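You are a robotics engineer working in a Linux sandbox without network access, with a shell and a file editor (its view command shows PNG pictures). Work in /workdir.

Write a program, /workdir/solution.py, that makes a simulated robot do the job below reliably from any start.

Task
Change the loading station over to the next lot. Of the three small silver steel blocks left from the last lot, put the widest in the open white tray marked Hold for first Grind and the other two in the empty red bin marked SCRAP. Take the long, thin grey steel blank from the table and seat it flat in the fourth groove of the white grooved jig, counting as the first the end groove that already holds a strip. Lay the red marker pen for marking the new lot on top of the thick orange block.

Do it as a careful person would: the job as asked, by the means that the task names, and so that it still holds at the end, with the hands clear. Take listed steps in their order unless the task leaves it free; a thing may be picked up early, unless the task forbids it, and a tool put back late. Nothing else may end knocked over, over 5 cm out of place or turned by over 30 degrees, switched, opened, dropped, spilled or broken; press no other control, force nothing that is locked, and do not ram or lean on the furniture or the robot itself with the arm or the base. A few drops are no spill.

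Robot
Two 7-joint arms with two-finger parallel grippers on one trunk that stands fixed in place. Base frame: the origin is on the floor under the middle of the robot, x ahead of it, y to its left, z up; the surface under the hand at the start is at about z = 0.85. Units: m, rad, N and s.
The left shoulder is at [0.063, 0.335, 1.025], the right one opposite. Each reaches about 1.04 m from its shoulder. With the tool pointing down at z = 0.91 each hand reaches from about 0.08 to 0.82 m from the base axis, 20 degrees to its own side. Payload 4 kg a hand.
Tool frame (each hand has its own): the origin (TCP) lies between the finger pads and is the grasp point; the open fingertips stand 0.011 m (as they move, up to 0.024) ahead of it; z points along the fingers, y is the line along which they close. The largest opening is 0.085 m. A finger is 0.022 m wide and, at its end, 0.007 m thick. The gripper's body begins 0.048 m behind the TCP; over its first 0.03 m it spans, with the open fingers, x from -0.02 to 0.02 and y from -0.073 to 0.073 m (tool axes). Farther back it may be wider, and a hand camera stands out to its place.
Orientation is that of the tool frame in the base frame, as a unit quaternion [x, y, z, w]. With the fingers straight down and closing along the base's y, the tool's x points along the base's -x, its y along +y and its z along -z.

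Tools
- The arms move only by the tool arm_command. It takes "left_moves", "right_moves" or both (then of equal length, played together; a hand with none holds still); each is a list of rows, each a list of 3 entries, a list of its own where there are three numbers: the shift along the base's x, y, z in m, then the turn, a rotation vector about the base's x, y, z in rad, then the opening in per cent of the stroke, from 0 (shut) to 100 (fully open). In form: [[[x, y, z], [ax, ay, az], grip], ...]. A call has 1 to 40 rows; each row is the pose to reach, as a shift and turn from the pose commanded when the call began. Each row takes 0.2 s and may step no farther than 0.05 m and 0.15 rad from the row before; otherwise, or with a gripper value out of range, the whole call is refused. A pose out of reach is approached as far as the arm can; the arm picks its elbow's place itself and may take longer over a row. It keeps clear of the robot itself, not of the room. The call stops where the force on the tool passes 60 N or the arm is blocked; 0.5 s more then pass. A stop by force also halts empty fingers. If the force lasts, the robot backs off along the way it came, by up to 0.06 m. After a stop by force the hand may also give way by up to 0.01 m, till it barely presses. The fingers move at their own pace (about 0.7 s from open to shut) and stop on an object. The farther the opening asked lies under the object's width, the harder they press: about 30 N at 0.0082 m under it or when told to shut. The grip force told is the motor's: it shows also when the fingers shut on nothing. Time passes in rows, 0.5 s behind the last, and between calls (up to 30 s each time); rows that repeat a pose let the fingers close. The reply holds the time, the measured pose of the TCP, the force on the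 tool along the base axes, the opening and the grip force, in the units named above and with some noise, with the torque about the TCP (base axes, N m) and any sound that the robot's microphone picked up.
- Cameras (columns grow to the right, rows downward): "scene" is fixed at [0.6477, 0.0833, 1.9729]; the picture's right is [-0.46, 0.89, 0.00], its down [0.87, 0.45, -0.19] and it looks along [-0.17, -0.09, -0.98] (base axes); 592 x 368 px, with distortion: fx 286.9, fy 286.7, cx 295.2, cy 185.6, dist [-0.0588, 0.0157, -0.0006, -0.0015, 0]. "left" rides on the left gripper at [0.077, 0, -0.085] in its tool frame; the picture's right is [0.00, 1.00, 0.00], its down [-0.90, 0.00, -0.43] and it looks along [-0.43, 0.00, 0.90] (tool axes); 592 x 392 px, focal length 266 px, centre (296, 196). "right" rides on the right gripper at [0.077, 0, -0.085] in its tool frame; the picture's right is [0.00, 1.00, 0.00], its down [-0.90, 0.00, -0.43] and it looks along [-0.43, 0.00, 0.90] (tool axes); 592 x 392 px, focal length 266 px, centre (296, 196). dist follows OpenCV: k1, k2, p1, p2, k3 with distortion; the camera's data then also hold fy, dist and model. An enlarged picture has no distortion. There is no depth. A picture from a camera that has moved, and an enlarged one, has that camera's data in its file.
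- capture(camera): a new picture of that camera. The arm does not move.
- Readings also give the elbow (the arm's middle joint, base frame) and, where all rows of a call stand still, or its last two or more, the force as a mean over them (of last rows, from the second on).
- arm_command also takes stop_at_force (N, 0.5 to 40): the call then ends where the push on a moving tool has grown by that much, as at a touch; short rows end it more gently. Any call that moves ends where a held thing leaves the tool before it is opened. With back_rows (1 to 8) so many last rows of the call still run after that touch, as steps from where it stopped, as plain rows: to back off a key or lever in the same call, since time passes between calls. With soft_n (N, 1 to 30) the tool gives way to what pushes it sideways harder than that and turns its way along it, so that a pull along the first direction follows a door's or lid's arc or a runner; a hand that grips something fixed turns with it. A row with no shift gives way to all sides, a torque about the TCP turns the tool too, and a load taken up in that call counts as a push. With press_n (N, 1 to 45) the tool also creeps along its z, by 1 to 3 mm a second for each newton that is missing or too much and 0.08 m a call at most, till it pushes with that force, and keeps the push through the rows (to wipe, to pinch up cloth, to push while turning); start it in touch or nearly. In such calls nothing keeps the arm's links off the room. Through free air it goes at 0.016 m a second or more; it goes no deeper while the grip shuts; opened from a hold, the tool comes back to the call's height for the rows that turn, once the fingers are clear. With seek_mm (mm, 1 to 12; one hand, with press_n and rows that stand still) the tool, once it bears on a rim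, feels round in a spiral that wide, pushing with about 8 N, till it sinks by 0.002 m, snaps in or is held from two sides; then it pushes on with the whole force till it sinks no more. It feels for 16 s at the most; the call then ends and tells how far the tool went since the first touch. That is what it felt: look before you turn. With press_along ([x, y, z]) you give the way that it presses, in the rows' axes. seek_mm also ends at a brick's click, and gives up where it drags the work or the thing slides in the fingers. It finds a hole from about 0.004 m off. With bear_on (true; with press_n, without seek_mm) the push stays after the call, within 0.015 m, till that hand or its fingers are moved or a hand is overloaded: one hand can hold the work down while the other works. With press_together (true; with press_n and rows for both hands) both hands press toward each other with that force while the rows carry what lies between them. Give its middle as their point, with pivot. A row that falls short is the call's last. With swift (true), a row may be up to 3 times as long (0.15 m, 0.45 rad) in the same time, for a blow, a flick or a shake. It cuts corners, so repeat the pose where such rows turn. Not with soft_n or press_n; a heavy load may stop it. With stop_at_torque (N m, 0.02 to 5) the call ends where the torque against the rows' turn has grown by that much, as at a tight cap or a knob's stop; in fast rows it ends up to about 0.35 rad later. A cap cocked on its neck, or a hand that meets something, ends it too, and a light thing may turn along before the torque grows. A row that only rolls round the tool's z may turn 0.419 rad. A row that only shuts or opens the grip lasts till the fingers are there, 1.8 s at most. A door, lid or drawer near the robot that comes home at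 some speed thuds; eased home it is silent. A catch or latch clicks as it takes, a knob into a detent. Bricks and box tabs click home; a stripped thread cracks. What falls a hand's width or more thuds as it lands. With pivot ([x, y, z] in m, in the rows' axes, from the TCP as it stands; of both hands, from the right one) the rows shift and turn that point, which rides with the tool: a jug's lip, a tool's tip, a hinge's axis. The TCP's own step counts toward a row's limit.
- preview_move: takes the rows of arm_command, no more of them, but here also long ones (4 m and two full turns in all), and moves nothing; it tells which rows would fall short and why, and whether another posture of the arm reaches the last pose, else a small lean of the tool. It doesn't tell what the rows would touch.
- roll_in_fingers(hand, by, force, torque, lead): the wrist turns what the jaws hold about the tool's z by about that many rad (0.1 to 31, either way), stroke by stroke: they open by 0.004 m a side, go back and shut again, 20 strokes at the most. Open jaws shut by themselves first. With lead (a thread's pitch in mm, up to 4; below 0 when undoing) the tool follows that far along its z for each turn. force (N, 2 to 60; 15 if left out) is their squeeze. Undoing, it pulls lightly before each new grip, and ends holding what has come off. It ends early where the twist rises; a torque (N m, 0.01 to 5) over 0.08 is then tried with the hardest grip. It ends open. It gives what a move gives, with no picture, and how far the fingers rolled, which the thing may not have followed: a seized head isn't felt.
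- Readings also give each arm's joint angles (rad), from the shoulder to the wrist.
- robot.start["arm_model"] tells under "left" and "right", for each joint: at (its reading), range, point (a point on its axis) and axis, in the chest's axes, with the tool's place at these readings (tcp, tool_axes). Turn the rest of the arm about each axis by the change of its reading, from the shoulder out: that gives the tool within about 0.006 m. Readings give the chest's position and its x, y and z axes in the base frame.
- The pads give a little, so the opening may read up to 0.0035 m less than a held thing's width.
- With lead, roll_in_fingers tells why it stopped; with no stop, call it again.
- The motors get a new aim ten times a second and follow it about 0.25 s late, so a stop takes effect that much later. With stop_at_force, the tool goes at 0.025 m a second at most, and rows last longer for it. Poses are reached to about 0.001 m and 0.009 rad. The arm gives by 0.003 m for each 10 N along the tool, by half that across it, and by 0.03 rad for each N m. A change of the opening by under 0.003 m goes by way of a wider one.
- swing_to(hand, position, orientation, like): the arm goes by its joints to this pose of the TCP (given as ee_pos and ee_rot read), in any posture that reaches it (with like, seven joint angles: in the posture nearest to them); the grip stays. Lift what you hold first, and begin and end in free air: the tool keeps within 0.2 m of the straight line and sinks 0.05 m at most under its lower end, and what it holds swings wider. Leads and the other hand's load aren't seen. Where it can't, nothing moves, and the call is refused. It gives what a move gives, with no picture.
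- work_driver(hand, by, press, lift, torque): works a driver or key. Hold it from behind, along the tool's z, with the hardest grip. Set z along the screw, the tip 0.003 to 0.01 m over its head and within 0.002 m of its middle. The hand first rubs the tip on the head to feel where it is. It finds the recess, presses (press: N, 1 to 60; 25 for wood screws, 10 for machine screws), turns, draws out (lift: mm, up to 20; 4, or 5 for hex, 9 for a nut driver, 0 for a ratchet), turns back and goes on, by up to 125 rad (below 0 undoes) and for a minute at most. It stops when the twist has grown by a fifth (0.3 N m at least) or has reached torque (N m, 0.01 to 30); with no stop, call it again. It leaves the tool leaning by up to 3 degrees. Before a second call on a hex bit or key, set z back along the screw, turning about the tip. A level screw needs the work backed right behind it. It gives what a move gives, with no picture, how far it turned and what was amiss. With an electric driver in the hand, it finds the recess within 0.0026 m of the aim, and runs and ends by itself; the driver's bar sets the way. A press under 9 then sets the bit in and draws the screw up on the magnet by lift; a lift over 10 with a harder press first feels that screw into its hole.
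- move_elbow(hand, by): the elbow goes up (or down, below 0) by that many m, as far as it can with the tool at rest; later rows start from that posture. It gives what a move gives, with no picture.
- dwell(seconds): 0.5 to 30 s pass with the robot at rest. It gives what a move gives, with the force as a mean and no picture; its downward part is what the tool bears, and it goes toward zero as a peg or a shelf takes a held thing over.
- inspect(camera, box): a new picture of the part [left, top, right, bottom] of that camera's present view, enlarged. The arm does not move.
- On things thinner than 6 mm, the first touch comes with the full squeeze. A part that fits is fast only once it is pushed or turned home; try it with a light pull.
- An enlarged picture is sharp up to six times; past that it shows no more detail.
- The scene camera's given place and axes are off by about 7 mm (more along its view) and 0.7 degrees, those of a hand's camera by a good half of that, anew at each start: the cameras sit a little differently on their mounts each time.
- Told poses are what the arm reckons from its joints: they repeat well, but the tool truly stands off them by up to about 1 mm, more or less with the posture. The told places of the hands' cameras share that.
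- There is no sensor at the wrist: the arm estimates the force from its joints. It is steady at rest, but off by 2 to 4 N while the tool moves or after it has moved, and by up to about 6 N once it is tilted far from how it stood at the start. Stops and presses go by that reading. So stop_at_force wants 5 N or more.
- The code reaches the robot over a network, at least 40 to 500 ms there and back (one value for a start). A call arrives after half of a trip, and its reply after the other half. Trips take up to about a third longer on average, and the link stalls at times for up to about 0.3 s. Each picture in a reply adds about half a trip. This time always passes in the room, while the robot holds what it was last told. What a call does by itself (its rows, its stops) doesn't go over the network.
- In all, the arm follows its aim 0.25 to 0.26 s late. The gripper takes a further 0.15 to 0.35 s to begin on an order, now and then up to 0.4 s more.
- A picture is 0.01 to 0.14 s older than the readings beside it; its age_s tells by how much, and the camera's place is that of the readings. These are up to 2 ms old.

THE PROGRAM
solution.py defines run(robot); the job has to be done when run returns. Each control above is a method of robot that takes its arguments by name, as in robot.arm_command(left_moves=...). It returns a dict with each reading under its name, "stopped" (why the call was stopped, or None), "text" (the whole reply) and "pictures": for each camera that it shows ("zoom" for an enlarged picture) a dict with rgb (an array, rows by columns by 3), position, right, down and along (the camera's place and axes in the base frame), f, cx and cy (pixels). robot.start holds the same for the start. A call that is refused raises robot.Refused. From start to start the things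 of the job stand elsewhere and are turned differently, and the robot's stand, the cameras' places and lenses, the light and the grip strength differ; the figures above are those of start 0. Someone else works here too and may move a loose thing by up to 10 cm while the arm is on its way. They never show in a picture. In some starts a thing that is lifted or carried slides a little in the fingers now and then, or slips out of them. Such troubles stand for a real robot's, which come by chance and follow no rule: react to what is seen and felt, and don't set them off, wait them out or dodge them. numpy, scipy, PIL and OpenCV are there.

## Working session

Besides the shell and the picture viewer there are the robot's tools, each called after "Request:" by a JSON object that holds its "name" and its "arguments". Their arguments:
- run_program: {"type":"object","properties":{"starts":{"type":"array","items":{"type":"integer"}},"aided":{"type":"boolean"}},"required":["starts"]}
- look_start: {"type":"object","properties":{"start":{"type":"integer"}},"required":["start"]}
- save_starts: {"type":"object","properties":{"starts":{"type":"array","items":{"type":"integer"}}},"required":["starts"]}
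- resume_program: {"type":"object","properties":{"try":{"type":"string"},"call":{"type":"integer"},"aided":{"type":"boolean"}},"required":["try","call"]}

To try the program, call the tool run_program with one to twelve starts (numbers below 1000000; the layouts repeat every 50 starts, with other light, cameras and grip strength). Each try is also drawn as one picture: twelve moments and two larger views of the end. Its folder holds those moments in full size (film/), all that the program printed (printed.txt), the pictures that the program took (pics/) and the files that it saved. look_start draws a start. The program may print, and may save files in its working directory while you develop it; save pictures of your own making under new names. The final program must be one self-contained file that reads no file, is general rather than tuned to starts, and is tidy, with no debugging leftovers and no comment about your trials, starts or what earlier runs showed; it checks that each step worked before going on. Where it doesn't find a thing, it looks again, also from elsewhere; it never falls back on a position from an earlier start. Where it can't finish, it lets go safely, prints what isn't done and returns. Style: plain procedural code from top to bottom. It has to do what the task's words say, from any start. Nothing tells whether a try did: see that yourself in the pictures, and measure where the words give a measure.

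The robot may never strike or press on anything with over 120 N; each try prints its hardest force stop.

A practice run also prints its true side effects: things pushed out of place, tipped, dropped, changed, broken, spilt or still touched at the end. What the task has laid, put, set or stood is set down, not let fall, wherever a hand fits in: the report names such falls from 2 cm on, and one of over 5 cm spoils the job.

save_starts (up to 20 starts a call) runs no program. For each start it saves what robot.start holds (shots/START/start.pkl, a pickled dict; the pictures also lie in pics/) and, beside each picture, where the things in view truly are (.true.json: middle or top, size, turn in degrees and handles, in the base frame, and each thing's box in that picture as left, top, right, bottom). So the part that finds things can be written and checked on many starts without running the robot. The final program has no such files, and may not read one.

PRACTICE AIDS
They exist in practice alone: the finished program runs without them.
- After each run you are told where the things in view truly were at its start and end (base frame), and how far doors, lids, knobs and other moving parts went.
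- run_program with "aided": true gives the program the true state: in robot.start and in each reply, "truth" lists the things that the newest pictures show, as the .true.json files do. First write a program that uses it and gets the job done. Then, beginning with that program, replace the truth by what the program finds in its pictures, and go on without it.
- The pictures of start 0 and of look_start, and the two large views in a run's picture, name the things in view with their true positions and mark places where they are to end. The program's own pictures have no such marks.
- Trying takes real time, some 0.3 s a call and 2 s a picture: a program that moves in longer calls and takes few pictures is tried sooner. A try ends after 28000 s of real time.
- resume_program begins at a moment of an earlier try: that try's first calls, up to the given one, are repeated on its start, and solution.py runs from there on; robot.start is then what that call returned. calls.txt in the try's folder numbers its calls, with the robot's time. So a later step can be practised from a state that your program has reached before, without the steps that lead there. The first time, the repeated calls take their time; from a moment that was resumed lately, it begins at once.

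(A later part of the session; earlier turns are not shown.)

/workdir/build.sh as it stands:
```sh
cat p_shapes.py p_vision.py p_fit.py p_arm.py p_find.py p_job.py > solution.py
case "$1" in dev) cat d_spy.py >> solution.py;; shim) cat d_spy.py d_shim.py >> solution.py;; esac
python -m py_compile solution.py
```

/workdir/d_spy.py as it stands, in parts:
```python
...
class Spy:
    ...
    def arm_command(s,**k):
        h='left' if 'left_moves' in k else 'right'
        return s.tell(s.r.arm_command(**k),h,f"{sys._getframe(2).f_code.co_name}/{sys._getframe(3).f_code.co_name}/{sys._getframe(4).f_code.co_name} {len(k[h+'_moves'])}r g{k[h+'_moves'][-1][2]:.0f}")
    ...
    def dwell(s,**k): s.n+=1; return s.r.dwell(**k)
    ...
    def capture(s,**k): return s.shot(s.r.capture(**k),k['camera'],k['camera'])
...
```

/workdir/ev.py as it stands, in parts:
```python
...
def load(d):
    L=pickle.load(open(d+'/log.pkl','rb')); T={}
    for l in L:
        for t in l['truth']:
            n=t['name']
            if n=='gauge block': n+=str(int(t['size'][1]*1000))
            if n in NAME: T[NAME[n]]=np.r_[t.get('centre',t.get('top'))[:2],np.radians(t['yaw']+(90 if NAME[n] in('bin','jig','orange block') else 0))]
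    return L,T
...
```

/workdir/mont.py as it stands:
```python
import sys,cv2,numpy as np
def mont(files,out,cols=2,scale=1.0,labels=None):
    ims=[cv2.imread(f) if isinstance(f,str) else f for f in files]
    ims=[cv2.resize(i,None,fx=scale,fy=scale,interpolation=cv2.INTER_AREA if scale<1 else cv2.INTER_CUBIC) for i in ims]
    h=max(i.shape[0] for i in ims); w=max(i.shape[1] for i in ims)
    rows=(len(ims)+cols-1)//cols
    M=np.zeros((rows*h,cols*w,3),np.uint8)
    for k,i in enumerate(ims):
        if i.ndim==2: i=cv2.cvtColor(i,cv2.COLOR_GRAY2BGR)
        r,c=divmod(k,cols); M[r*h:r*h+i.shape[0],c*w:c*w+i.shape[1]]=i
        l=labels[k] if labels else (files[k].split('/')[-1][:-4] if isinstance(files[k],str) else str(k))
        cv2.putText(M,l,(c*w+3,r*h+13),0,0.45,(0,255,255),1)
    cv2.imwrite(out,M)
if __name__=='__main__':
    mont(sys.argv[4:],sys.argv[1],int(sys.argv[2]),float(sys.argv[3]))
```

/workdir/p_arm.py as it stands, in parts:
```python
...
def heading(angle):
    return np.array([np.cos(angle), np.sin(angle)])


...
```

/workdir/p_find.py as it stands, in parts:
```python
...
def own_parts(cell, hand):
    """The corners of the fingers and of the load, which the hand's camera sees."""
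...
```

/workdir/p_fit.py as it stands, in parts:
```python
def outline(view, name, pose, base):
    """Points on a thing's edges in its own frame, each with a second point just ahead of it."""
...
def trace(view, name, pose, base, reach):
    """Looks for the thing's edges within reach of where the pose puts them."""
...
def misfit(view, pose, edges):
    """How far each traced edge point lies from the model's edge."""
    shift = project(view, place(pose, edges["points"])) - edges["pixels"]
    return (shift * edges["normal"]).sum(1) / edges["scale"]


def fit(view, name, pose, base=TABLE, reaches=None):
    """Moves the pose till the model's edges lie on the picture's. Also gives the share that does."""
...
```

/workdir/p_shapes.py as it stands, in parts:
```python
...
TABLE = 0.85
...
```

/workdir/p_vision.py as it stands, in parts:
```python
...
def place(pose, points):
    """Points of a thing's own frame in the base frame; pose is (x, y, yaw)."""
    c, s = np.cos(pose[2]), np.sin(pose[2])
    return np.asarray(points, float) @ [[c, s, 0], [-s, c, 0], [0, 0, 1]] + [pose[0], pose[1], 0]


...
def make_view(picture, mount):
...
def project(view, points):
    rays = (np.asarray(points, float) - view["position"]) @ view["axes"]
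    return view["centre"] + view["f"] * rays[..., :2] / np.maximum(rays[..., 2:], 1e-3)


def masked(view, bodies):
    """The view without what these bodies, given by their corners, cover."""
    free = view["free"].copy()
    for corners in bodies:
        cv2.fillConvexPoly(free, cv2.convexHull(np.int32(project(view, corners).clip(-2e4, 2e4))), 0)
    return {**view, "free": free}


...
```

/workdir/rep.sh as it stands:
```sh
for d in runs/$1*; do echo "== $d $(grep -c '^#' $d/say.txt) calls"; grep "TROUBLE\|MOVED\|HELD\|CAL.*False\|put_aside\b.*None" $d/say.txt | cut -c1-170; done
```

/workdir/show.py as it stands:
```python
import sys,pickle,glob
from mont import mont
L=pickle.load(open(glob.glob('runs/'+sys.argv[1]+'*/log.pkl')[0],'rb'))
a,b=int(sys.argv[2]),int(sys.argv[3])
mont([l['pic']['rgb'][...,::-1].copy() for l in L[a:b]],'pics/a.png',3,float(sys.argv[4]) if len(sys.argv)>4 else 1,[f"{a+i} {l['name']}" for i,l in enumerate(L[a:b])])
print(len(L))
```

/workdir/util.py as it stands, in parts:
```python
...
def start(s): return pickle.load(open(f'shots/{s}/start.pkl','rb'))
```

Request:
{"name": "run_program", "arguments": {"starts": [0,2,5,6], "aided": true}}

```text
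start 0: the program ran to its end; ended at 288 s after 137 calls; force stops 0; side effects: none; picture: runs/021_start0/film.png
truly, at the start (base frame, m): gauge block middle [0.344, -0.169, 0.854], turned 114.0 degrees; scrap bin middle [0.71, -0.211, 0.907], turned 0.0 degrees; gauge block middle [0.337, -0.288, 0.854], turned 126.0 degrees; gauge block middle [0.579, 0.214, 0.854], turned -21.0 degrees; parts tray middle [0.774, 0.287, 0.876], turned -179.0 degrees; steel blank middle [0.333, -0.003, 0.851], turned -76.0 degrees; fourth jig groove top [0.536, -0.136, 0.9], turned -90.0 degrees; marker pen middle [0.51, 0.174, 0.859], turned -73.0 degrees; stop block middle [0.559, 0.041, 0.875], turned -90.0 degrees; loading jig middle [0.536, -0.156, 0.878], turned -90.0 degrees; ground strip middle [0.536, -0.03, 0.902], turned 0.0 degrees
truly, at the end (base frame, m): scrap bin middle [0.71, -0.211, 0.907], turned 0.0 degrees; gauge block middle [0.704, -0.212, 0.858], turned 1.0 degrees; gauge block middle [0.752, 0.285, 0.858], turned -90.0 degrees; parts tray middle [0.774, 0.287, 0.876], turned -179.0 degrees; steel blank middle [0.535, -0.137, 0.902], turned 0.0 degrees; fourth jig groove top [0.536, -0.136, 0.9], turned -90.0 degrees; marker pen middle [0.563, 0.048, 0.909], turned 0.0 degrees; stop block middle [0.559, 0.041, 0.875], turned -90.0 degrees; acrylic frame middle [0.468, -0.612, 0.854], turned -92.0 degrees; microfibre cloth middle [0.491, 0.619, 0.853], its own corners [[0.317, 0.78, 0.853], [0.332, 0.456, 0.854], [0.655, 0.465, 0.853], [0.64, 0.788, 0.855]], 100% lying open; plastic guide middle [0.47, -0.545, 0.86], turned -92.0 degrees; plastic spacer middle [0.466, -0.492, 0.86], turned -91.0 degrees; plastic spacer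 middle [0.456, -0.484, 0.862], turned -95.0 degrees; plastic spacer middle [0.457, -0.484, 0.86], turned -91.0 degrees; plastic spacer middle [0.465, -0.477, 0.86], turned -91.0 degrees; plastic spacer middle [0.46, -0.469, 0.86], turned -91.0 degrees
truly, parts that move: line two start button slides from 0 (shut) to 4 (open) mm: -0 at the start, -0 to -0 on the way, -0 at the end; line two direction switch turns from -45 (shut) to 45 (open) degrees: 0 at the start, 0 to 0 on the way, 0 at the end

start 2: the program ran to its end; ended at 338 s after 132 calls; force stops 0; side effects: none; picture: runs/021_start2/film.png
truly, at the start (base frame, m): gauge block middle [0.359, -0.234, 0.854], turned -107.0 degrees; scrap bin middle [0.71, -0.261, 0.907], turned 0.0 degrees; gauge block middle [0.338, -0.331, 0.854], turned 77.0 degrees; gauge block middle [0.589, 0.216, 0.854], turned 150.0 degrees; parts tray middle [0.824, 0.232, 0.876], turned -90.0 degrees; steel blank middle [0.338, 0.003, 0.851], turned -78.0 degrees; fourth jig groove top [0.536, -0.186, 0.9], turned -90.0 degrees; marker pen middle [0.457, 0.156, 0.859], turned -47.0 degrees; stop block middle [0.574, 0.015, 0.875], turned -92.0 degrees; ground strip middle [0.536, -0.08, 0.902], turned 0.0 degrees; loading jig middle [0.536, -0.206, 0.878], turned -90.0 degrees
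truly, at the end (base frame, m): gauge block middle [0.711, -0.263, 0.858], turned -180.0 degrees; scrap bin middle [0.71, -0.261, 0.907], turned 0.0 degrees; gauge block middle [0.71, -0.303, 0.858], turned -1.0 degrees; gauge block middle [0.823, 0.233, 0.858], turned -179.0 degrees; parts tray middle [0.824, 0.232, 0.876], turned -90.0 degrees; steel blank middle [0.536, -0.185, 0.902], turned 0.0 degrees; fourth jig groove top [0.536, -0.186, 0.9], turned -90.0 degrees; marker pen middle [0.575, 0.024, 0.909], turned -2.0 degrees; stop block middle [0.574, 0.015, 0.875], turned -92.0 degrees; acrylic frame middle [0.468, -0.662, 0.854], turned -92.0 degrees; plastic guide middle [0.47, -0.595, 0.86], turned -92.0 degrees; plastic spacer middle [0.456, -0.534, 0.862], turned -95.0 degrees; plastic spacer middle [0.466, -0.542, 0.86], turned -91.0 degrees; plastic spacer middle [0.457, -0.534, 0.86], turned -91.0 degrees; microfibre cloth middle [0.491, 0.569, 0.853], its own corners [[0.317, 0.73, 0.853], [0.332, 0.406, 0.854], [0.655, 0.415, 0.853], [0.64, 0.738, 0.855]], 100% lying open; plastic spacer middle [0.465, -0.527, 0.86], turned -91.0 degrees
truly, parts that move: line two start button slides from 0 (shut) to 4 (open) mm: -0 at the start, -0 to -0 on the way, -0 at the end; line two direction switch turns from -45 (shut) to 45 (open) degrees: 0 at the start, 0 to 0 on the way, 0 at the end

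start 5: the program ran to its end; ended at 433 s after 233 calls; force stops 0; side effects: none; picture: runs/021_start5/film.png
truly, at the start (base frame, m): gauge block middle [0.281, -0.099, 0.854], turned -143.0 degrees; scrap bin middle [0.675, -0.194, 0.907], turned 175.0 degrees; gauge block middle [0.276, -0.268, 0.854], turned 17.0 degrees; gauge block middle [0.537, 0.214, 0.854], turned 145.0 degrees; parts tray middle [0.733, 0.266, 0.876], turned -113.0 degrees; steel blank middle [0.379, 0.271, 0.851], turned 60.0 degrees; fourth jig groove top [0.486, -0.136, 0.9], turned -90.0 degrees; marker pen middle [0.34, 0.16, 0.859], turned 0.0 degrees; stop block middle [0.509, 0.041, 0.875], turned -90.0 degrees; loading jig middle [0.486, -0.156, 0.878], turned -90.0 degrees; ground strip middle [0.486, -0.03, 0.902], turned 0.0 degrees; plastic guide middle [0.42, -0.443, 0.86], turned -91.0 degrees; plastic spacer middle [0.407, -0.461, 0.86], turned -91.0 degrees; plastic spacer middle [0.418, -0.469, 0.862], turned -95.0 degrees; plastic spacer middle [0.41, -0.469, 0.86], turned -91.0 degrees
truly, at the end (base frame, m): 
truly, parts that move: line two start button slides from 0 (shut) to 4 (open) mm: -0 at the start, -0 to -0 on the way, -0 at the end; line two direction switch turns from -45 (shut) to 45 (open) degrees: 0 at the start, 0 to 0 on the way, 0 at the end
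Not done: seat the blank in the fourth groove (it did not come to rest where it should).

start 6: the program ran to its end; ended at 300 s after 132 calls; force stops 0; side effects: none; picture: runs/021_start6/film.png
truly, at the start (base frame, m): gauge block middle [0.33, -0.212, 0.854], turned 65.0 degrees; scrap bin middle [0.66, -0.261, 0.907], turned 0.0 degrees; gauge block middle [0.331, -0.285, 0.854], turned 23.0 degrees; gauge block middle [0.58, 0.137, 0.854], turned -150.0 degrees; parts tray middle [0.77, 0.249, 0.876], turned 103.0 degrees; steel blank middle [0.263, 0.001, 0.851], turned -83.0 degrees; fourth jig groove top [0.486, -0.186, 0.9], turned -90.0 degrees; marker pen middle [0.438, 0.163, 0.859], turned -153.0 degrees; stop block middle [0.531, 0.062, 0.875], turned -92.0 degrees; ground strip middle [0.486, -0.079, 0.902], turned 0.0 degrees; loading jig middle [0.486, -0.205, 0.878], turned -90.0 degrees; plastic guide middle [0.42, -0.493, 0.86], turned -91.0 degrees; line two start button middle [0.823, -0.232, 0.982], slid to -0.0 (shut 0.0, open 0.004); plastic spacer middle [0.408, -0.511, 0.86], turned -91.0 degrees
truly, at the end (base frame, m): gauge block middle [0.66, -0.263, 0.858], turned -1.0 degrees; scrap bin middle [0.66, -0.261, 0.907], turned 0.0 degrees; gauge block middle [0.66, -0.303, 0.858], turned 0.0 degrees; gauge block middle [0.776, 0.25, 0.858], turned -78.0 degrees; parts tray middle [0.77, 0.249, 0.876], turned 103.0 degrees; steel blank middle [0.485, -0.186, 0.902], turned 0.0 degrees; fourth jig groove top [0.486, -0.186, 0.9], turned -90.0 degrees; marker pen middle [0.531, 0.072, 0.909], turned 179.0 degrees; stop block middle [0.531, 0.062, 0.875], turned -92.0 degrees; acrylic frame middle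 [0.418, -0.662, 0.854], turned -92.0 degrees; plastic guide middle [0.42, -0.595, 0.86], turned -92.0 degrees; plastic spacer middle [0.416, -0.542, 0.86], turned -91.0 degrees; microfibre cloth middle [0.441, 0.569, 0.853], its own corners [[0.267, 0.73, 0.853], [0.282, 0.406, 0.854], [0.605, 0.415, 0.853], [0.59, 0.738, 0.855]], 100% lying open; plastic spacer middle [0.406, -0.534, 0.862], turned -94.0 degrees; plastic spacer middle [0.407, -0.534, 0.86], turned -91.0 degrees; plastic spacer middle [0.415, -0.527, 0.86], turned -91.0 degrees
truly, parts that move: line two start button slides from 0 (shut) to 4 (open) mm: -0 at the start, -0 to -0 on the way, -0 at the end; line two direction switch turns from -45 (shut) to 45 (open) degrees: 0 at the start, 0 to 0 on the way, 0 at the end
```

```bash
cd /workdir && ./rep.sh 021; awk '/find:\[.blank/{f=1} f' runs/021_start5/say.txt | cut -c1-235 | head -48
```

```text
== runs/021_start0 136 calls
   TROUBLE RESULT still_there False
   HELD [3.48 1.   0.  ] plan [3. 0. 0.] true [ 2.57 -0.1  -0.35]
   TROUBLE RESULT still_there False
== runs/021_start2 131 calls
   HELD [3.44 1.27 0.57] plan [3. 0. 0.] true [2.36 1.69 0.  ]
   TROUBLE RESULT still_there False
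== runs/021_start5 232 calls
   HELD [4.73 0.74 1.26] plan [3. 0. 0.] true [ 3.27 -1.21  0.12]
   TROUBLE RuntimeError('it slipped out of the fingers')
   HELD [32.13 -1.42 -0.69] plan [32.6  0.   0. ] true [33.38  0.07  0.12]
   TROUBLE RuntimeError('it did not come to rest where it should')
   HELD [32.37 -0.39  0.  ] plan [ 32.1  -1.4 -12. ] true [32.82 -0.19  0.54]
   TROUBLE RuntimeError('it did not come to rest where it should')
   HELD [31.21  0.46 -0.11] plan [32.4 -0.4  0. ] true [31.73 -0.59  0.23]
   TROUBLE RuntimeError('it did not come to rest where it should')
   HELD [31.82 -0.33  0.11] plan [31.2  0.5 -2. ] true [33.13 -0.31 -0.12]
   TROUBLE RuntimeError('it did not come to rest where it should')
   HELD [31.73 -0.58 -0.11] plan [31.8 -0.3  2. ] true [32.22  0.18 -0.23]
   TROUBLE RuntimeError('it did not come to rest where it should')
   HELD [31.94  0.32  0.11] plan [31.7 -0.6 -2. ] true [32.47  0.24 -0.12]
   TROUBLE RuntimeError('it did not come to rest where it should')
   HELD [31.87  0.19  0.11] plan [31.9  0.3  2. ] true [32.22 -0.08  0.23]
   TROUBLE RuntimeError('it did not come to rest where it should')
   HELD [31.54 -0.26  0.  ] plan [31.9  0.2  2. ] true [32.37 -0.34  0.23]
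   TROUBLE RuntimeError('it did not come to rest where it should')
   HELD [31.78  0.91  0.  ] plan [31.5 -0.3  0. ] true [32.32  0.69 -0.12]
   TROUBLE RuntimeError('it did not come to rest where it should')
   RESULT put_aside None
   TROUBLE RESULT still_there False
== runs/021_start6 131 calls
   HELD [3.46 0.26 0.  ] plan [3. 0. 0.] true [ 3.62 -0.65  1.12]
   TROUBLE RESULT still_there False
#83 PIC 25 left find:['blank']
   seen ['marker'] on table 0.9s: 0.89 marker [0.34, 0.16, -0.005] err -0.3,0.0mm -0.3deg | 0.51 marker [0.428, 0.158, 3.118] err 87.9,-1.6mm -1.3deg | 0.47 marker [0.473, 0.078, 3.107] err 133.3,-82.0mm -2.0deg
   seen ['blank'] on table 4.6s: 0.54 blank [0.378, 0.27, 1.053] err -1.1,0.3mm 0.3deg | 0.27 blank [0.357, 0.234, 1.05] err -42.9,0.2mm 0.2deg | 0.23 blank [0.332, 0.157, 0.09] err -122.7,-16.0mm -54.8deg
#84 203.4 l move/travel/go_over 10r g100 [0.3787, 0.2706, 0.9762] F [-0.7, 1.3, 1.4] gap 0.085 0.1 j [0.0, 0.1, -0.2, 2.0, 0.0, 1.1, 1.9] 
#85 PIC 26 left look_closely:['blank']
   seen ['blank'] on table 1.9s: 0.79 blank [0.378, 0.27, 1.05] err -0.9,0.1mm 0.2deg | 0.18 blank [0.359, 0.26, 1.376] err -19.5,11.4mm 18.8deg | 0.02 blank [0.366, 0.249, 1.05] err -25.0,0.0mm 0.2deg
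#86 206.9 l move/travel/pick_up 5r g33 [0.3804, 0.2736, 0.9042] F [-1.4, 1.2, 1.9] gap 0.0284 0.1 j [-0.2, 0.4, -0.2, 2.0, -0.2, 1.0, 2.3] 
#87 207.9 l pick_up/do_step/run 2r g33 [0.3806, 0.2735, 0.9046] F [-0.7, 0.7, 1.0] gap 0.0284 0.0 j [-0.2, 0.3, -0.2, 2.0, -0.2, 1.0, 2.3] 
#88 209.4 l move/pick_up/do_step 1r g33 [0.3799, 0.2737, 0.9038] F [0.1, 0.3, 0.3] gap 0.0284 0.1 j [-0.2, 0.4, -0.2, 2.0, -0.2, 1.0, 2.3] 
#89 213.2 l <genexpr>/lower/pick_up 17r g33 [0.3797, 0.2741, 0.8764] F [0.7, 0.8, 3.1] gap 0.0284 0.1 j [-0.2, 0.4, -0.1, 2.0, -0.3, 0.9, 2.3] ['stopped in row 16 (left hand): the force on the tool changed by as muc']
#90 213.9 l pick_up/do_step/run 1r g33 [0.3805, 0.2735, 0.8761] F [-1.3, 0.8, 3.2] gap 0.0284 0.2 j [-0.2, 0.4, -0.1, 2.0, -0.3, 0.9, 2.3] 
#91 216.2 l pick_up/do_step/run 2r g8 [0.3812, 0.2737, 0.8769] F [-1.1, 2.4, 7.1] gap 0.0119 12.1 j [-0.2, 0.4, -0.1, 2.0, -0.3, 0.9, 2.3] 
#92 218.4 l move/pick_up/do_step 4r g8 [0.3812, 0.2733, 0.8998] F [-0.5, 0.4, 1.7] gap 0.0119 12.4 j [-0.2, 0.4, -0.1, 2.0, -0.2, 1.0, 2.3] 
#93 223.3 l move/travel/bring 21r g8 [0.4532, -0.1543, 0.9619] F [-0.1, 0.3, 0.0] gap 0.0097 8.3 j [1.2, 0.7, 0.4, 1.2, -0.0, 1.1, -0.9] 
#94 PIC 27 left bring:jig
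   seen ['jig'] on table 0.6s: 0.92 jig [0.486, -0.137, -0.0] err -0.3,-0.9mm -0.0deg | 0.42 jig [0.486, -0.233, 3.141] err -0.2,-96.6mm -0.0deg | 0.36 jig [0.486, -0.043, 0.003] err -0.3,92.6mm 0.2deg
   RESULT still_there True
   HELD [4.73 0.74 1.26] plan [3. 0. 0.] true [ 3.27 -1.21  0.12]
   jig err -0.3,-0.9mm -0.0deg
#95 224.8 l move/seat_blank/g 4r g8 [0.4536, -0.1539, 0.9627] F [-1.9, 0.7, 1.5] gap 0.0061 0.0 j [1.2, 0.7, 0.4, 1.2, -0.0, 1.1, -0.9] ['stopped in row 1 (left hand): the held thing left the tool; the comman']
   TROUBLE RuntimeError('it slipped out of the fingers')
#96 225.8 l move/back_off/back_off 2r g8 [0.4529, -0.154, 0.9822] F [-2.5, 1.5, 1.3] gap 0.0061 0.0 j [1.2, 0.7, 0.4, 1.1, -0.0, 1.2, -0.9] 
#97 231.3 l move/travel/park 23r g8 [0.3798, 0.65, 1.0838] F [-1.4, 0.9, 0.3] gap 0.0061 0.0 j [-0.4, 0.4, 0.6, 1.3, -0.2, 1.5, 1.0] 
#98 234.9 r move/travel/go_over 15r g100 [0.5156, -0.1364, 1.0403] F [0.2, -1.7, 0.6] gap 0.085 0.0 j [0.1, 0.5, -0.5, 1.3, 0.3, 1.4, 2.5] 
#99 PIC 28 right look_closely:['jig']
   seen ['jig'] on table 0.8s: 0.99 jig [0.487, -0.136, -0.001] err 0.7,-0.1mm -0.0deg | 0.88 jig [0.487, -0.243, 3.141] err 0.6,-106.6mm -0.0deg | 0.27 jig [0.597, -0.256, 3.073] err 110.7,-120.3mm -3.9deg
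#100 236.9 r move/travel/go_over 2r g100 [0.4605, -0.1548, 1.0539] F [-0.3, -1.2, 2.5] gap 0.085 0.0 j [0.0, 0.4, -0.6, 1.4, 0.2, 1.4, 2.6] 
#101 PIC 29 right find:['blank']
   seen ['marker'] on table 0.6s: 0.00 marker [0.516, -0.369, 5.707] err 175.8,-529.4mm -33.0deg | 0.00 marker [0.379, -0.323, 1.231] err 39.0,-482.9mm 70.5deg | 0.00 marker [0.402, 0.079, 5.105] err 62.0,-80.8mm -67.5deg
   seen ['blank'] on table 2.7s: 0.12 blank [0.381, -0.241, 1.577] err 76.2,80.0mm -89.7deg | 0.12 blank [0.363, -0.099, 1.577] err 94.4,-62.4mm -89.7deg | 0.11 blank [0.391, -0.069, 1.559] err 66.4,-91.7mm 89.3deg
   seen ['blank'] on jig 7.1s: 0.42 blank [0.458, -0.161, 0.0] err -1.1,0.3mm 0.0deg | 0.20 blank [0.403, -0.022, 1.574] err 53.9,-139.4mm -89.8deg | 0.12 blank [0.46, -0.276, 0.003] err -3.2,115.3mm 0.2deg
   seen ['blank'] on orange block 4.7s: 
   seen ['blank'] on tray 0.0s: 
   seen ['blank'] on bin 4.8s: 
#102 256.4 r move/travel/go_over 2r g100 [0.4585, -0.1608, 1.0322] F [0.1, -0.6, 2.4] gap 0.085 0.1 j [0.0, 0.4, -0.6, 1.5, 0.2, 1.3, 2.5] 
#103 PIC 30 right look_closely:['blank']
   seen ['blank'] on jig 4.2s: 0.49 blank [0.457, -0.161, 0.006] err -0.1,0.4mm 0.3deg | 0.14 blank [0.482, -0.161, 2.973] err -25.5,-0.3mm -9.7deg | 0.00 blank [0.484, -0.102, 3.142] err -27.1,-59.0mm -0.0deg
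#104 266.5 r move/travel/pick_up 26r g33 [0.4833, -0.1619, 0.9601] F [1.1, -1.7, -0.1] gap 0.0284 0.1 j [0.5, 0.3, 0.1, 1.9, 0.2, 0.7, -0.6] 
#105 267.5 r pick_up/do_step/run 2r g33 [0.4831, -0.1617, 0.9601] F [1.1, -1.4, 0.1] gap 0.0284 0.0 j [0.5, 0.3, 0.1, 1.9, 0.2, 0.7, -0.6] 
#106 268.3 r move/pick_up/do_step 1r g33 [0.4821, -0.1606, 0.9601] F [0.9, -2.0, -0.3] gap 0.0284 0.1 j [0.5, 0.3, 0.1, 1.9, 0.2, 0.7, -0.6] 
#107 272.3 r <genexpr>/lower/pick_up 17r g33 [0.4822, -0.1615, 0.9262] F [0.2, 0.3, -1.1] gap 0.0284 0.0 j [0.5, 0.3, 0.1, 2.0, 0.2, 0.6, -0.6] 
#108 273.1 r pick_up/do_step/run 1r g33 [0.4825, -0.1612, 0.9261] F [0.0, -0.2, 1.0] gap 0.0284 0.1 j [0.5, 0.3, 0.1, 2.0, 0.2, 0.6, -0.6] 
#109 275.2 r pick_up/do_step/run 2r g8 [0.4825, -0.1602, 0.9266] F [-1.2, 0.8, 3.8] gap 0.0119 13.0 j [0.5, 0.3, 0.1, 2.0, 0.2, 0.6, -0.6] 
#110 276.5 r move/pick_up/do_step 4r g8 [0.4827, -0.1614, 0.9504] F [1.2, -1.5, -0.9] gap 0.0119 12.4 j [0.5, 0.3, 0.1, 1.9, 0.2, 0.7, -0.6] 
#111 277.7 r move/travel/bring 2r g8 [0.4824, -0.1539, 0.9558] F [-0.1, -1.2, 1.4] gap 0.0119 12.5 j [0.6, 0.3, 0.1, 1.9, 0.2, 0.7, -0.6] 
#112 PIC 31 right bring:jig
   seen ['jig'] on table 0.6s: 0.84 jig [0.487, -0.136, -0.0] err 0.8,0.0mm -0.0deg | 0.72 jig [0.487, -0.242, 3.14] err 0.8,-106.4mm -0.1deg | 0.29 jig [0.488, -0.041, 6.268] err 2.1,94.9mm -0.9deg
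   RESULT still_there True
```

```bash
cd /workdir && python show.py 021_start5 26 32 0.7; for s in 0 2 6; do grep -B3 "still_there False" runs/021_start$s/say.txt | cut -c1-250; done; grep -h "HELD" -B6 runs/021_start[026]/say.txt | grep "^#.*gap" | cut -c1-150
```

```text
64
#33 82.4 l move/travel/bring 6r g0 [0.6833, 0.2861, 0.9568] F [-0.5, -1.7, -1.5] gap 0.0201 29.6 j [0.3, 0.9, 0.7, 0.9, -0.5, 1.5, 0.2] 
#34 PIC 15 left bring:tray
   seen ['tray'] on table 0.3s: 0.46 tray [0.714, 0.244, 1.58] err 60.6,42.4mm 89.5deg | 0.43 tray [0.669, 0.286, 3.149] err 104.8,-0.7mm -0.6deg | 0.41 tray [0.712, 0.328, 1.578] err 60.8,-42.3mm 89.4deg
   TROUBLE RESULT still_there False
--
#122 262.0 l move/travel/bring 14r g0 [0.5273, 0.0494, 0.9554] F [0.1, 1.4, -0.3] gap 0.0165 29.6 j [0.8, 0.7, 0.5, 1.3, -0.3, 1.3, -0.3] 
#123 PIC 35 left bring:orange block
   seen ['orange block'] on table 0.1s: 0.39 orange block [0.589, 0.034, 3.137] err 30.5,-6.5mm -0.3deg | 0.22 orange block [0.463, 0.027, 0.158] err -95.5,-13.9mm 9.0deg
   TROUBLE RESULT still_there False
#117 306.9 l move/travel/bring 10r g0 [0.5419, 0.0242, 0.9551] F [-0.9, 0.2, -1.1] gap 0.0164 30.5 j [0.8, 0.7, 0.4, 1.2, -0.3, 1.3, -0.3] 
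#118 PIC 33 left bring:orange block
   seen ['orange block'] on table 0.2s: 0.58 orange block [0.557, 0.016, 3.113] err -16.9,0.4mm 0.4deg | 0.52 orange block [0.61, 0.015, 3.113] err 35.8,0.8mm 0.4deg | 0.41 orange block [0.505, 0.017, 3.114] err -68.9,0.0mm 0.4deg
   TROUBLE RESULT still_there False
#117 271.2 l move/travel/bring 6r g0 [0.5617, 0.0684, 0.9554] F [-1.3, 0.5, 1.4] gap 0.0168 24.0 j [0.4, 0.7, -0.2, 1.2, 0.2, 1.3, 2.6] 
#118 PIC 33 left bring:orange block
   seen ['orange block'] on table 0.2s: 0.60 orange block [0.54, 0.062, 3.107] err 8.8,0.2mm 0.0deg | 0.54 orange block [0.486, 0.064, -0.034] err -45.1,0.1mm 0.0deg | 0.42 orange block [0.6, 0.06, 3.107] err 68.9,0.2mm 0.0deg
   TROUBLE RESULT still_there False
#96 217.5 r pick_up/do_step/run 2r g8 [0.3345, -0.0075, 0.8765] F [-0.7, -1.1, 5.8] gap 0.012 15.0 j [0.1, 0.6, -0.8, 2.0, 0.3, 0.6, 0.8] 
#97 218.9 r move/pick_up/do_step 4r g8 [0.334, -0.0073, 0.9002] F [0.4, -1.3, -0.9] gap 0.012 15.9 j [0.0, 0.5, -0.9, 2.0, 0.2, 0.7, 0.9] 
#98 222.4 r move/travel/bring 14r g8 [0.5555, -0.1168, 0.9611] F [-0.1, 0.2, -1.4] gap 0.012 15.0 j [0.0, 1.0, -1.0, 0.9, 0.6, 1.8, 2.4] 
#91 249.8 r pick_up/do_step/run 2r g8 [0.3351, 0.0075, 0.8764] F [-2.1, 0.7, 4.1] gap 0.012 18.1 j [1.1, 0.6, 0.2, 1.6, 0.1, 1.1, -2.4] 
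#92 252.2 r move/pick_up/do_step 4r g8 [0.3345, 0.0073, 0.8997] F [-0.6, 1.4, -0.7] gap 0.012 18.1 j [1.2, 0.6, 0.2, 1.6, 0.1, 1.2, -2.4] 
#93 256.0 r move/travel/bring 14r g8 [0.5012, -0.2034, 0.9618] F [-1.5, 1.9, -1.6] gap 0.012 17.9 j [0.3, 0.3, -0.0, 1.9, 0.2, 0.7, -0.5] 
#91 225.3 r pick_up/do_step/run 2r g8 [0.262, 0.0034, 0.8764] F [-0.5, 1.3, 3.1] gap 0.012 11.5 j [0.9, 0.6, -0.3, 1.7, 0.3, 1.2, -2.9] 
#92 226.9 r move/pick_up/do_step 4r g8 [0.2627, 0.0033, 0.8996] F [2.5, -0.4, -2.5] gap 0.012 11.0 j [0.9, 0.6, -0.3, 1.7, 0.3, 1.2, -2.8] 
#93 230.9 r move/travel/bring 16r g8 [0.4525, -0.2047, 0.9623] F [1.9, -0.3, 0.7] gap 0.012 11.3 j [-0.0, 0.2, -0.5, 2.0, 0.3, 0.7, -0.7] 
```

View /workdir/pics/a.png

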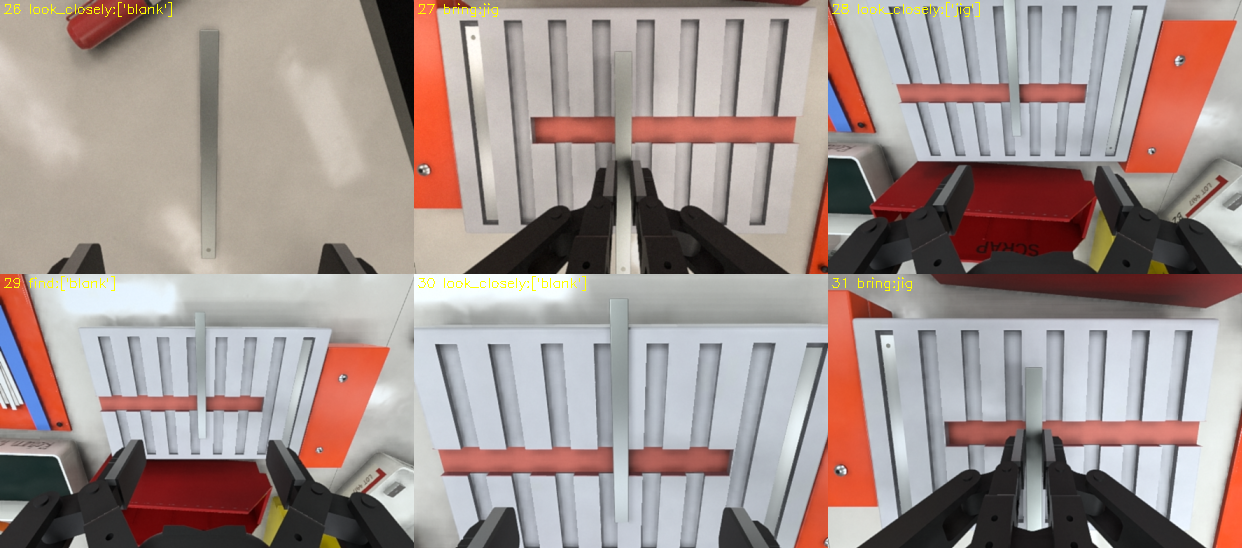

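```bash
cd /workdir && sed -n 88,96p runs/021_start5/calls.txt | cut -c1-150; cat > solution.py <<'EOF'
import numpy as np
def run(robot):
    h='left' if robot.start['left_gripper_force']>3 else 'right'
    out=[]
    for i in range(14):
        r=robot.capture(camera=h) if i%2==0 else robot.dwell(seconds=2)
        t=[t for t in r.get('truth',[]) if t['name']=='steel blank']
        out.append(f"{r.get('clock')} {r.get(h+'_finger_gap')} {r.get(h+'_gripper_force')} {t[0]['centre'] if t and i%2==0 else ''} {t[0].get('tilt') if t and i%2==0 else ''}")
    print('\n'.join(out))
EOF
```

```text
88 209.4 s arm_command
89 213.2 s arm_command
90 213.9 s arm_command
91 216.2 s arm_command
92 218.4 s arm_command
93 223.3 s arm_command
94 223.4 s capture
95 224.8 s arm_command
96 225.8 s arm_command
```

Request:
{"name": "resume_program", "arguments": {"try": "021_start5", "call": 92, "aided": true}}

```text
start 5: the program ran to its end; ended at 238 s after 14 calls; force stops 0; side effects: blank is still touched; picture: runs/022_start5/film.png
truly, at the start (base frame, m): gauge block middle [0.281, -0.099, 0.854], turned -143.0 degrees; scrap bin middle [0.675, -0.194, 0.907], turned 175.0 degrees; gauge block middle [0.276, -0.268, 0.854], turned 17.0 degrees; gauge block middle [0.537, 0.214, 0.854], turned 145.0 degrees; parts tray middle [0.733, 0.266, 0.876], turned -113.0 degrees; steel blank middle [0.379, 0.271, 0.851], turned 60.0 degrees; fourth jig groove top [0.486, -0.136, 0.9], turned -90.0 degrees; marker pen middle [0.34, 0.16, 0.859], turned 0.0 degrees; stop block middle [0.509, 0.041, 0.875], turned -90.0 degrees; loading jig middle [0.486, -0.156, 0.878], turned -90.0 degrees; ground strip middle [0.486, -0.03, 0.902], turned 0.0 degrees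; plastic guide middle [0.42, -0.443, 0.86], turned -91.0 degrees; plastic spacer middle [0.407, -0.461, 0.86], turned -91.0 degrees; plastic spacer middle [0.418, -0.469, 0.862], turned -95.0 degrees; plastic spacer middle [0.41, -0.469, 0.86], turned -91.0 degrees
truly, at the end (base frame, m): gauge block middle [0.668, -0.192, 0.858], turned -4.0 degrees; scrap bin middle [0.675, -0.194, 0.907], turned 175.0 degrees; gauge block middle [0.671, -0.153, 0.858], turned 176.0 degrees; gauge block middle [0.708, 0.254, 0.858], turned 156.0 degrees; parts tray middle [0.733, 0.266, 0.876], turned -113.0 degrees; steel blank middle [0.379, 0.27, 0.874], turned 60.0 degrees; fourth jig groove top [0.486, -0.136, 0.9], turned -90.0 degrees; marker pen middle [0.34, 0.16, 0.859], turned 0.0 degrees; stop block middle [0.509, 0.041, 0.875], turned -90.0 degrees; acrylic frame middle [0.418, -0.612, 0.854], turned -92.0 degrees; plastic guide middle [0.42, -0.545, 0.86], turned -92.0 degrees; plastic spacer middle [0.416, -0.492, 0.86], turned -91.0 degrees; plastic spacer middle [0.406, -0.484, 0.862], turned -95.0 degrees; plastic spacer middle [0.407, -0.484, 0.86], turned -91.0 degrees; plastic spacer middle [0.415, -0.477, 0.86], turned -91.0 degrees; plastic spacer middle [0.418, -0.469, 0.862], turned -95.0 degrees
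truly, parts that move: line two start button slides from 0 (shut) to 4 (open) mm: -0 at the start, -0 to -0 on the way, -0 at the end; line two direction switch turns from -45 (shut) to 45 (open) degrees: 0 at the start, 0 to 0 on the way, 0 at the end
None None None [0.379, 0.27, 0.874] 0
221.1 0.0119 12.2  
None None None [0.379, 0.27, 0.874] 0
223.8 0.0119 12.2  
None None None [0.379, 0.27, 0.874] 0
226.7 0.0119 12.4  
None None None [0.379, 0.27, 0.874] 0
229.4 0.0119 12.2  
None None None [0.379, 0.27, 0.874] 0
232.2 0.0119 12.3  
None None None [0.379, 0.27, 0.874] 0
234.9 0.0119 12.4  
None None None [0.379, 0.27, 0.874] 0
237.6 0.0119 12.4
```

```bash
cd /workdir && cat > solution.py <<'EOF'
import numpy as np
def run(robot):
    h='left' if robot.start['left_gripper_force']>3 else 'right'
    out=[]
    for i in range(16):
        s=(1,-1)[i%2]*(1 if h=='right' else -1)
        rows=[[[0.004*k*(1,-1)[i%2]*0,0.035*k*s,0],[0,0,0],7.65] for k in range(1,4)]
        r=robot.arm_command(**{h+'_moves':rows})
        out.append(f"{r['clock']}:{r[h+'_finger_gap']}/{r[h+'_gripper_force']}")
        if r['stopped']: out.append(r['stopped'][:60]); break
    print(' '.join(out))
EOF
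```

```text
(no output)
```

Request:
{"name": "resume_program", "arguments": {"try": "021_start5", "call": 92}}

```text
start 5: the program ran to its end; ended at 243 s after 16 calls; force stops 0; side effects: blank is still touched; picture: runs/023_start5/film.png
truly, at the start (base frame, m): gauge block middle [0.281, -0.099, 0.854], turned -143.0 degrees; scrap bin middle [0.675, -0.194, 0.907], turned 175.0 degrees; gauge block middle [0.276, -0.268, 0.854], turned 17.0 degrees; gauge block middle [0.537, 0.214, 0.854], turned 145.0 degrees; parts tray middle [0.733, 0.266, 0.876], turned -113.0 degrees; steel blank middle [0.379, 0.271, 0.851], turned 60.0 degrees; fourth jig groove top [0.486, -0.136, 0.9], turned -90.0 degrees; marker pen middle [0.34, 0.16, 0.859], turned 0.0 degrees; stop block middle [0.509, 0.041, 0.875], turned -90.0 degrees; loading jig middle [0.486, -0.156, 0.878], turned -90.0 degrees; ground strip middle [0.486, -0.03, 0.902], turned 0.0 degrees; plastic guide middle [0.42, -0.443, 0.86], turned -91.0 degrees; plastic spacer middle [0.407, -0.461, 0.86], turned -91.0 degrees; plastic spacer middle [0.418, -0.469, 0.862], turned -95.0 degrees; plastic spacer middle [0.41, -0.469, 0.86], turned -91.0 degrees
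truly, at the end (base frame, m): gauge block middle [0.668, -0.192, 0.858], turned -4.0 degrees; scrap bin middle [0.675, -0.194, 0.907], turned 175.0 degrees; gauge block middle [0.671, -0.153, 0.858], turned 176.0 degrees; gauge block middle [0.708, 0.254, 0.858], turned 156.0 degrees; parts tray middle [0.733, 0.266, 0.876], turned -113.0 degrees; steel blank middle [0.379, 0.271, 0.874], turned 60.0 degrees; fourth jig groove top [0.486, -0.136, 0.9], turned -90.0 degrees; marker pen middle [0.34, 0.16, 0.859], turned 0.0 degrees; stop block middle [0.509, 0.041, 0.875], turned -90.0 degrees; acrylic frame middle [0.418, -0.612, 0.854], turned -92.0 degrees; plastic guide middle [0.42, -0.545, 0.86], turned -92.0 degrees; plastic spacer middle [0.416, -0.492, 0.86], turned -91.0 degrees; plastic spacer middle [0.406, -0.484, 0.862], turned -95.0 degrees; plastic spacer middle [0.407, -0.484, 0.86], turned -91.0 degrees; plastic spacer middle [0.415, -0.477, 0.86], turned -91.0 degrees; plastic spacer middle [0.418, -0.469, 0.862], turned -95.0 degrees
219.7:0.0119/12.1 220.9:0.0119/12.2 222.8:0.0119/12.1 224.0:0.0119/12.4 225.2:0.0119/12.2 227.2:0.0119/12.0 228.5:0.0119/12.4 229.7:0.0119/12.5 230.9:0.0119/12.4 232.1:0.0119/12.3 234.1:0.0119/12.4 236.0:0.0119/12.1 237.9:0.0119/12.7 239.9:0.0119/12.4 241.8:0.0119/12.3 243.0:0.0119/12.4
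```

Request:
{"name": "resume_program", "arguments": {"try": "021_start6", "call": 92}}

```text
start 6: the program ran to its end; ended at 255 s after 16 calls; force stops 0; side effects: blank is still touched; picture: runs/024_start6/film.png
truly, at the start (base frame, m): gauge block middle [0.33, -0.212, 0.854], turned 65.0 degrees; scrap bin middle [0.66, -0.261, 0.907], turned 0.0 degrees; gauge block middle [0.331, -0.285, 0.854], turned 23.0 degrees; gauge block middle [0.58, 0.137, 0.854], turned -150.0 degrees; parts tray middle [0.77, 0.249, 0.876], turned 103.0 degrees; steel blank middle [0.263, 0.001, 0.851], turned -83.0 degrees; fourth jig groove top [0.486, -0.186, 0.9], turned -90.0 degrees; marker pen middle [0.438, 0.163, 0.859], turned -153.0 degrees; stop block middle [0.531, 0.062, 0.875], turned -92.0 degrees; ground strip middle [0.486, -0.079, 0.902], turned 0.0 degrees; loading jig middle [0.486, -0.205, 0.878], turned -90.0 degrees; plastic guide middle [0.42, -0.493, 0.86], turned -91.0 degrees; line two start button middle [0.823, -0.232, 0.982], slid to -0.0 (shut 0.0, open 0.004); plastic spacer middle [0.408, -0.511, 0.86], turned -91.0 degrees
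truly, at the end (base frame, m): gauge block middle [0.66, -0.263, 0.858], turned -1.0 degrees; scrap bin middle [0.66, -0.261, 0.907], turned 0.0 degrees; gauge block middle [0.66, -0.303, 0.858], turned 0.0 degrees; gauge block middle [0.776, 0.25, 0.858], turned -78.0 degrees; parts tray middle [0.77, 0.249, 0.876], turned 103.0 degrees; steel blank middle [0.263, 0.001, 0.874], turned -83.0 degrees; fourth jig groove top [0.486, -0.186, 0.9], turned -90.0 degrees; marker pen middle [0.438, 0.163, 0.859], turned -153.0 degrees; stop block middle [0.531, 0.062, 0.875], turned -92.0 degrees; ground strip middle [0.486, -0.079, 0.902], turned 0.0 degrees; microfibre cloth middle [0.441, 0.569, 0.853], its own corners [[0.267, 0.73, 0.853], [0.282, 0.406, 0.854], [0.605, 0.415, 0.853], [0.59, 0.738, 0.855]], 100% lying open; loading jig middle [0.486, -0.205, 0.878], turned -90.0 degrees
truly, parts that move: line two start button slides from 0 (shut) to 4 (open) mm: -0 at the start, -0 to -0 on the way, -0 at the end; line two direction switch turns from -45 (shut) to 45 (open) degrees: 0 at the start, 0 to 0 on the way, 0 at the end
228.2:0.012/12.0 230.4:0.012/11.4 232.4:0.012/11.6 234.6:0.012/11.2 235.9:0.012/12.1 237.2:0.012/11.5 239.3:0.012/11.5 241.4:0.012/11.0 243.5:0.012/11.5 244.9:0.012/10.9 246.2:0.012/11.0 247.6:0.012/11.4 248.9:0.012/11.4 251.1:0.012/11.5 253.2:0.012/10.9 255.3:0.012/10.1
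```

```bash
cd /workdir && ./build.sh dev && cat > t3.py <<'EOF'
import pickle,sys,glob
from solution import *
from mont import mont
def view_of(l):
    cell={l['cam']:l['hand']}
    return masked(make_view(l['pic'],l['hand']['mount']),own_parts(cell,l['cam']))
if __name__=='__main__':
  ims=[];labs=[]
  rng=np.random.default_rng(0)
  for d in sorted(glob.glob('runs/021*')):
    L=pickle.load(open(d+'/log.pkl','rb'))
    for i,l in enumerate(L):
        if l['name'].startswith(('bring','put_in')) and 'jig' not in l['name']:
            n=l['name'].split(':')[1]; v=view_of(l); p=l['things'][n]
            def test(p):
                e=trace(v,n,p,TABLE,0.006)
                q,s=fit(v,n,p,reaches=(0.006,0.004))
                e=trace(v,n,q,TABLE,0.004)
                c=(abs(misfit(v,q,e))<0.002).sum() if len(e['points']) else 0
                return c/max(e['shown'],1),e['shown']/e['count'],np.linalg.norm(q[:2]-p[:2])
            wrong=[]
            for k in range(40):
                a=rng.uniform(0,6.28); wrong.append(test(p+np.r_[rng.uniform(0.02,0.1)*heading(a),rng.normal()*0.03])[0])
            print(d[5:],i,l['name'],np.round(test(p),3),'wrong',np.sort(wrong)[-5:].round(2))
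            if n!='bin' and l['name'].startswith('bring'):
                im=l['pic']['rgb'][...,::-1].copy(); im[v['free']==0]//=2
                for x,y in project(v,place(p,outline(v,n,p,TABLE)[0])): cv2.circle(im,(int(x),int(y)),1,(0,255,0),-1)
                ims.append(im); labs.append(f'{d[9:]} {i}')
  mont(ims,'pics/a.png',3,0.7,labs)
EOF
python t3.py
```

```text
021_start0 15 bring:tray [0.953 0.267 0.   ] wrong [0.3  0.33 0.33 0.34 0.4 ]
021_start0 17 bring:tray [1.    0.512 0.001] wrong [0.35 0.36 0.42 0.42 0.82]
021_start0 18 put_in:tray [0.988 0.712 0.   ] wrong [0.39 0.41 0.44 0.49 0.81]
021_start0 21 bring:bin [0.946 0.89  0.   ] wrong [0.44 0.44 0.46 0.46 0.47]
021_start0 22 put_in:bin [1.    0.694 0.001] wrong [0.51 0.51 0.63 0.73 0.74]
021_start0 25 bring:bin [1.    0.663 0.001] wrong [0.49 0.56 0.56 1.   1.  ]
021_start0 26 put_in:bin [1.    0.531 0.001] wrong [0.2  0.39 0.69 0.82 1.  ]
021_start0 35 bring:orange block [0.429 0.357 0.002] wrong [0.17 0.28 0.33 0.46 0.47]
021_start0 37 bring:orange block [0.472 0.367 0.001] wrong [0.   0.01 0.28 0.46 0.54]
021_start2 15 bring:tray [1.    0.767 0.001] wrong [0.38 0.46 0.48 0.86 0.89]
021_start2 16 put_in:tray [0.987 0.662 0.   ] wrong [0.54 0.55 0.56 0.66 0.83]
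021_start2 19 bring:bin [0.963 0.733 0.001] wrong [0.25 0.27 0.37 0.41 0.59]
021_start2 20 put_in:bin [1.    0.51  0.001] wrong [0.37 0.38 0.44 0.44 0.73]
021_start2 23 bring:bin [0.915 0.89  0.   ] wrong [0.48 0.56 0.57 0.58 0.9 ]
021_start2 24 put_in:bin [1.    0.735 0.001] wrong [0.48 0.58 0.62 0.83 0.9 ]
021_start2 33 bring:orange block [1.    0.388 0.001] wrong [0.7  0.72 0.72 0.82 1.  ]
021_start2 35 bring:orange block [1.    0.378 0.   ] wrong [0.46 0.5  0.64 1.   1.  ]
021_start5 15 bring:tray [0.913 0.433 0.002] wrong [0.49 0.51 0.56 0.6  0.72]
021_start5 16 put_in:tray [0.906 0.533 0.001] wrong [0.53 0.57 0.73 0.79 0.8 ]
021_start5 19 bring:bin [1.    0.837 0.001] wrong [0.23 0.23 0.25 0.27 0.52]
021_start5 20 put_in:bin [0.924 0.673 0.001] wrong [0.22 0.24 0.27 0.53 0.74]
021_start5 23 bring:bin [0.982 0.571 0.001] wrong [0.21 0.26 0.3  0.33 0.41]
021_start5 24 put_in:bin [1.    0.449 0.001] wrong [0.21 0.22 0.24 0.44 0.75]
021_start5 60 bring:orange block [0.475 0.408 0.002] wrong [0.22 0.23 0.36 0.41 0.55]
021_start5 62 bring:orange block [0.474 0.388 0.001] wrong [0.06 0.06 0.08 0.09 0.5 ]
021_start6 15 bring:tray [1.    0.792 0.   ] wrong [0.37 0.39 0.42 0.52 0.73]
021_start6 16 put_in:tray [0.988 0.692 0.   ] wrong [0.43 0.46 0.5  0.6  0.63]
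021_start6 19 bring:bin [1.    0.733 0.001] wrong [0.36 0.59 0.59 0.61 0.93]
021_start6 20 put_in:bin [0.896 0.49  0.001] wrong [0.31 0.39 0.56 0.58 0.67]
021_start6 23 bring:bin [1.    0.925 0.001] wrong [0.54 0.55 0.55 0.55 0.58]
021_start6 24 put_in:bin [1.    0.735 0.   ] wrong [0.32 0.54 0.58 0.6  0.89]
021_start6 33 bring:orange block [1.    0.408 0.001] wrong [0.4  0.42 0.64 0.73 0.73]
021_start6 35 bring:orange block [1.    0.398 0.   ] wrong [0.05 0.1  1.   1.   1.  ]
```

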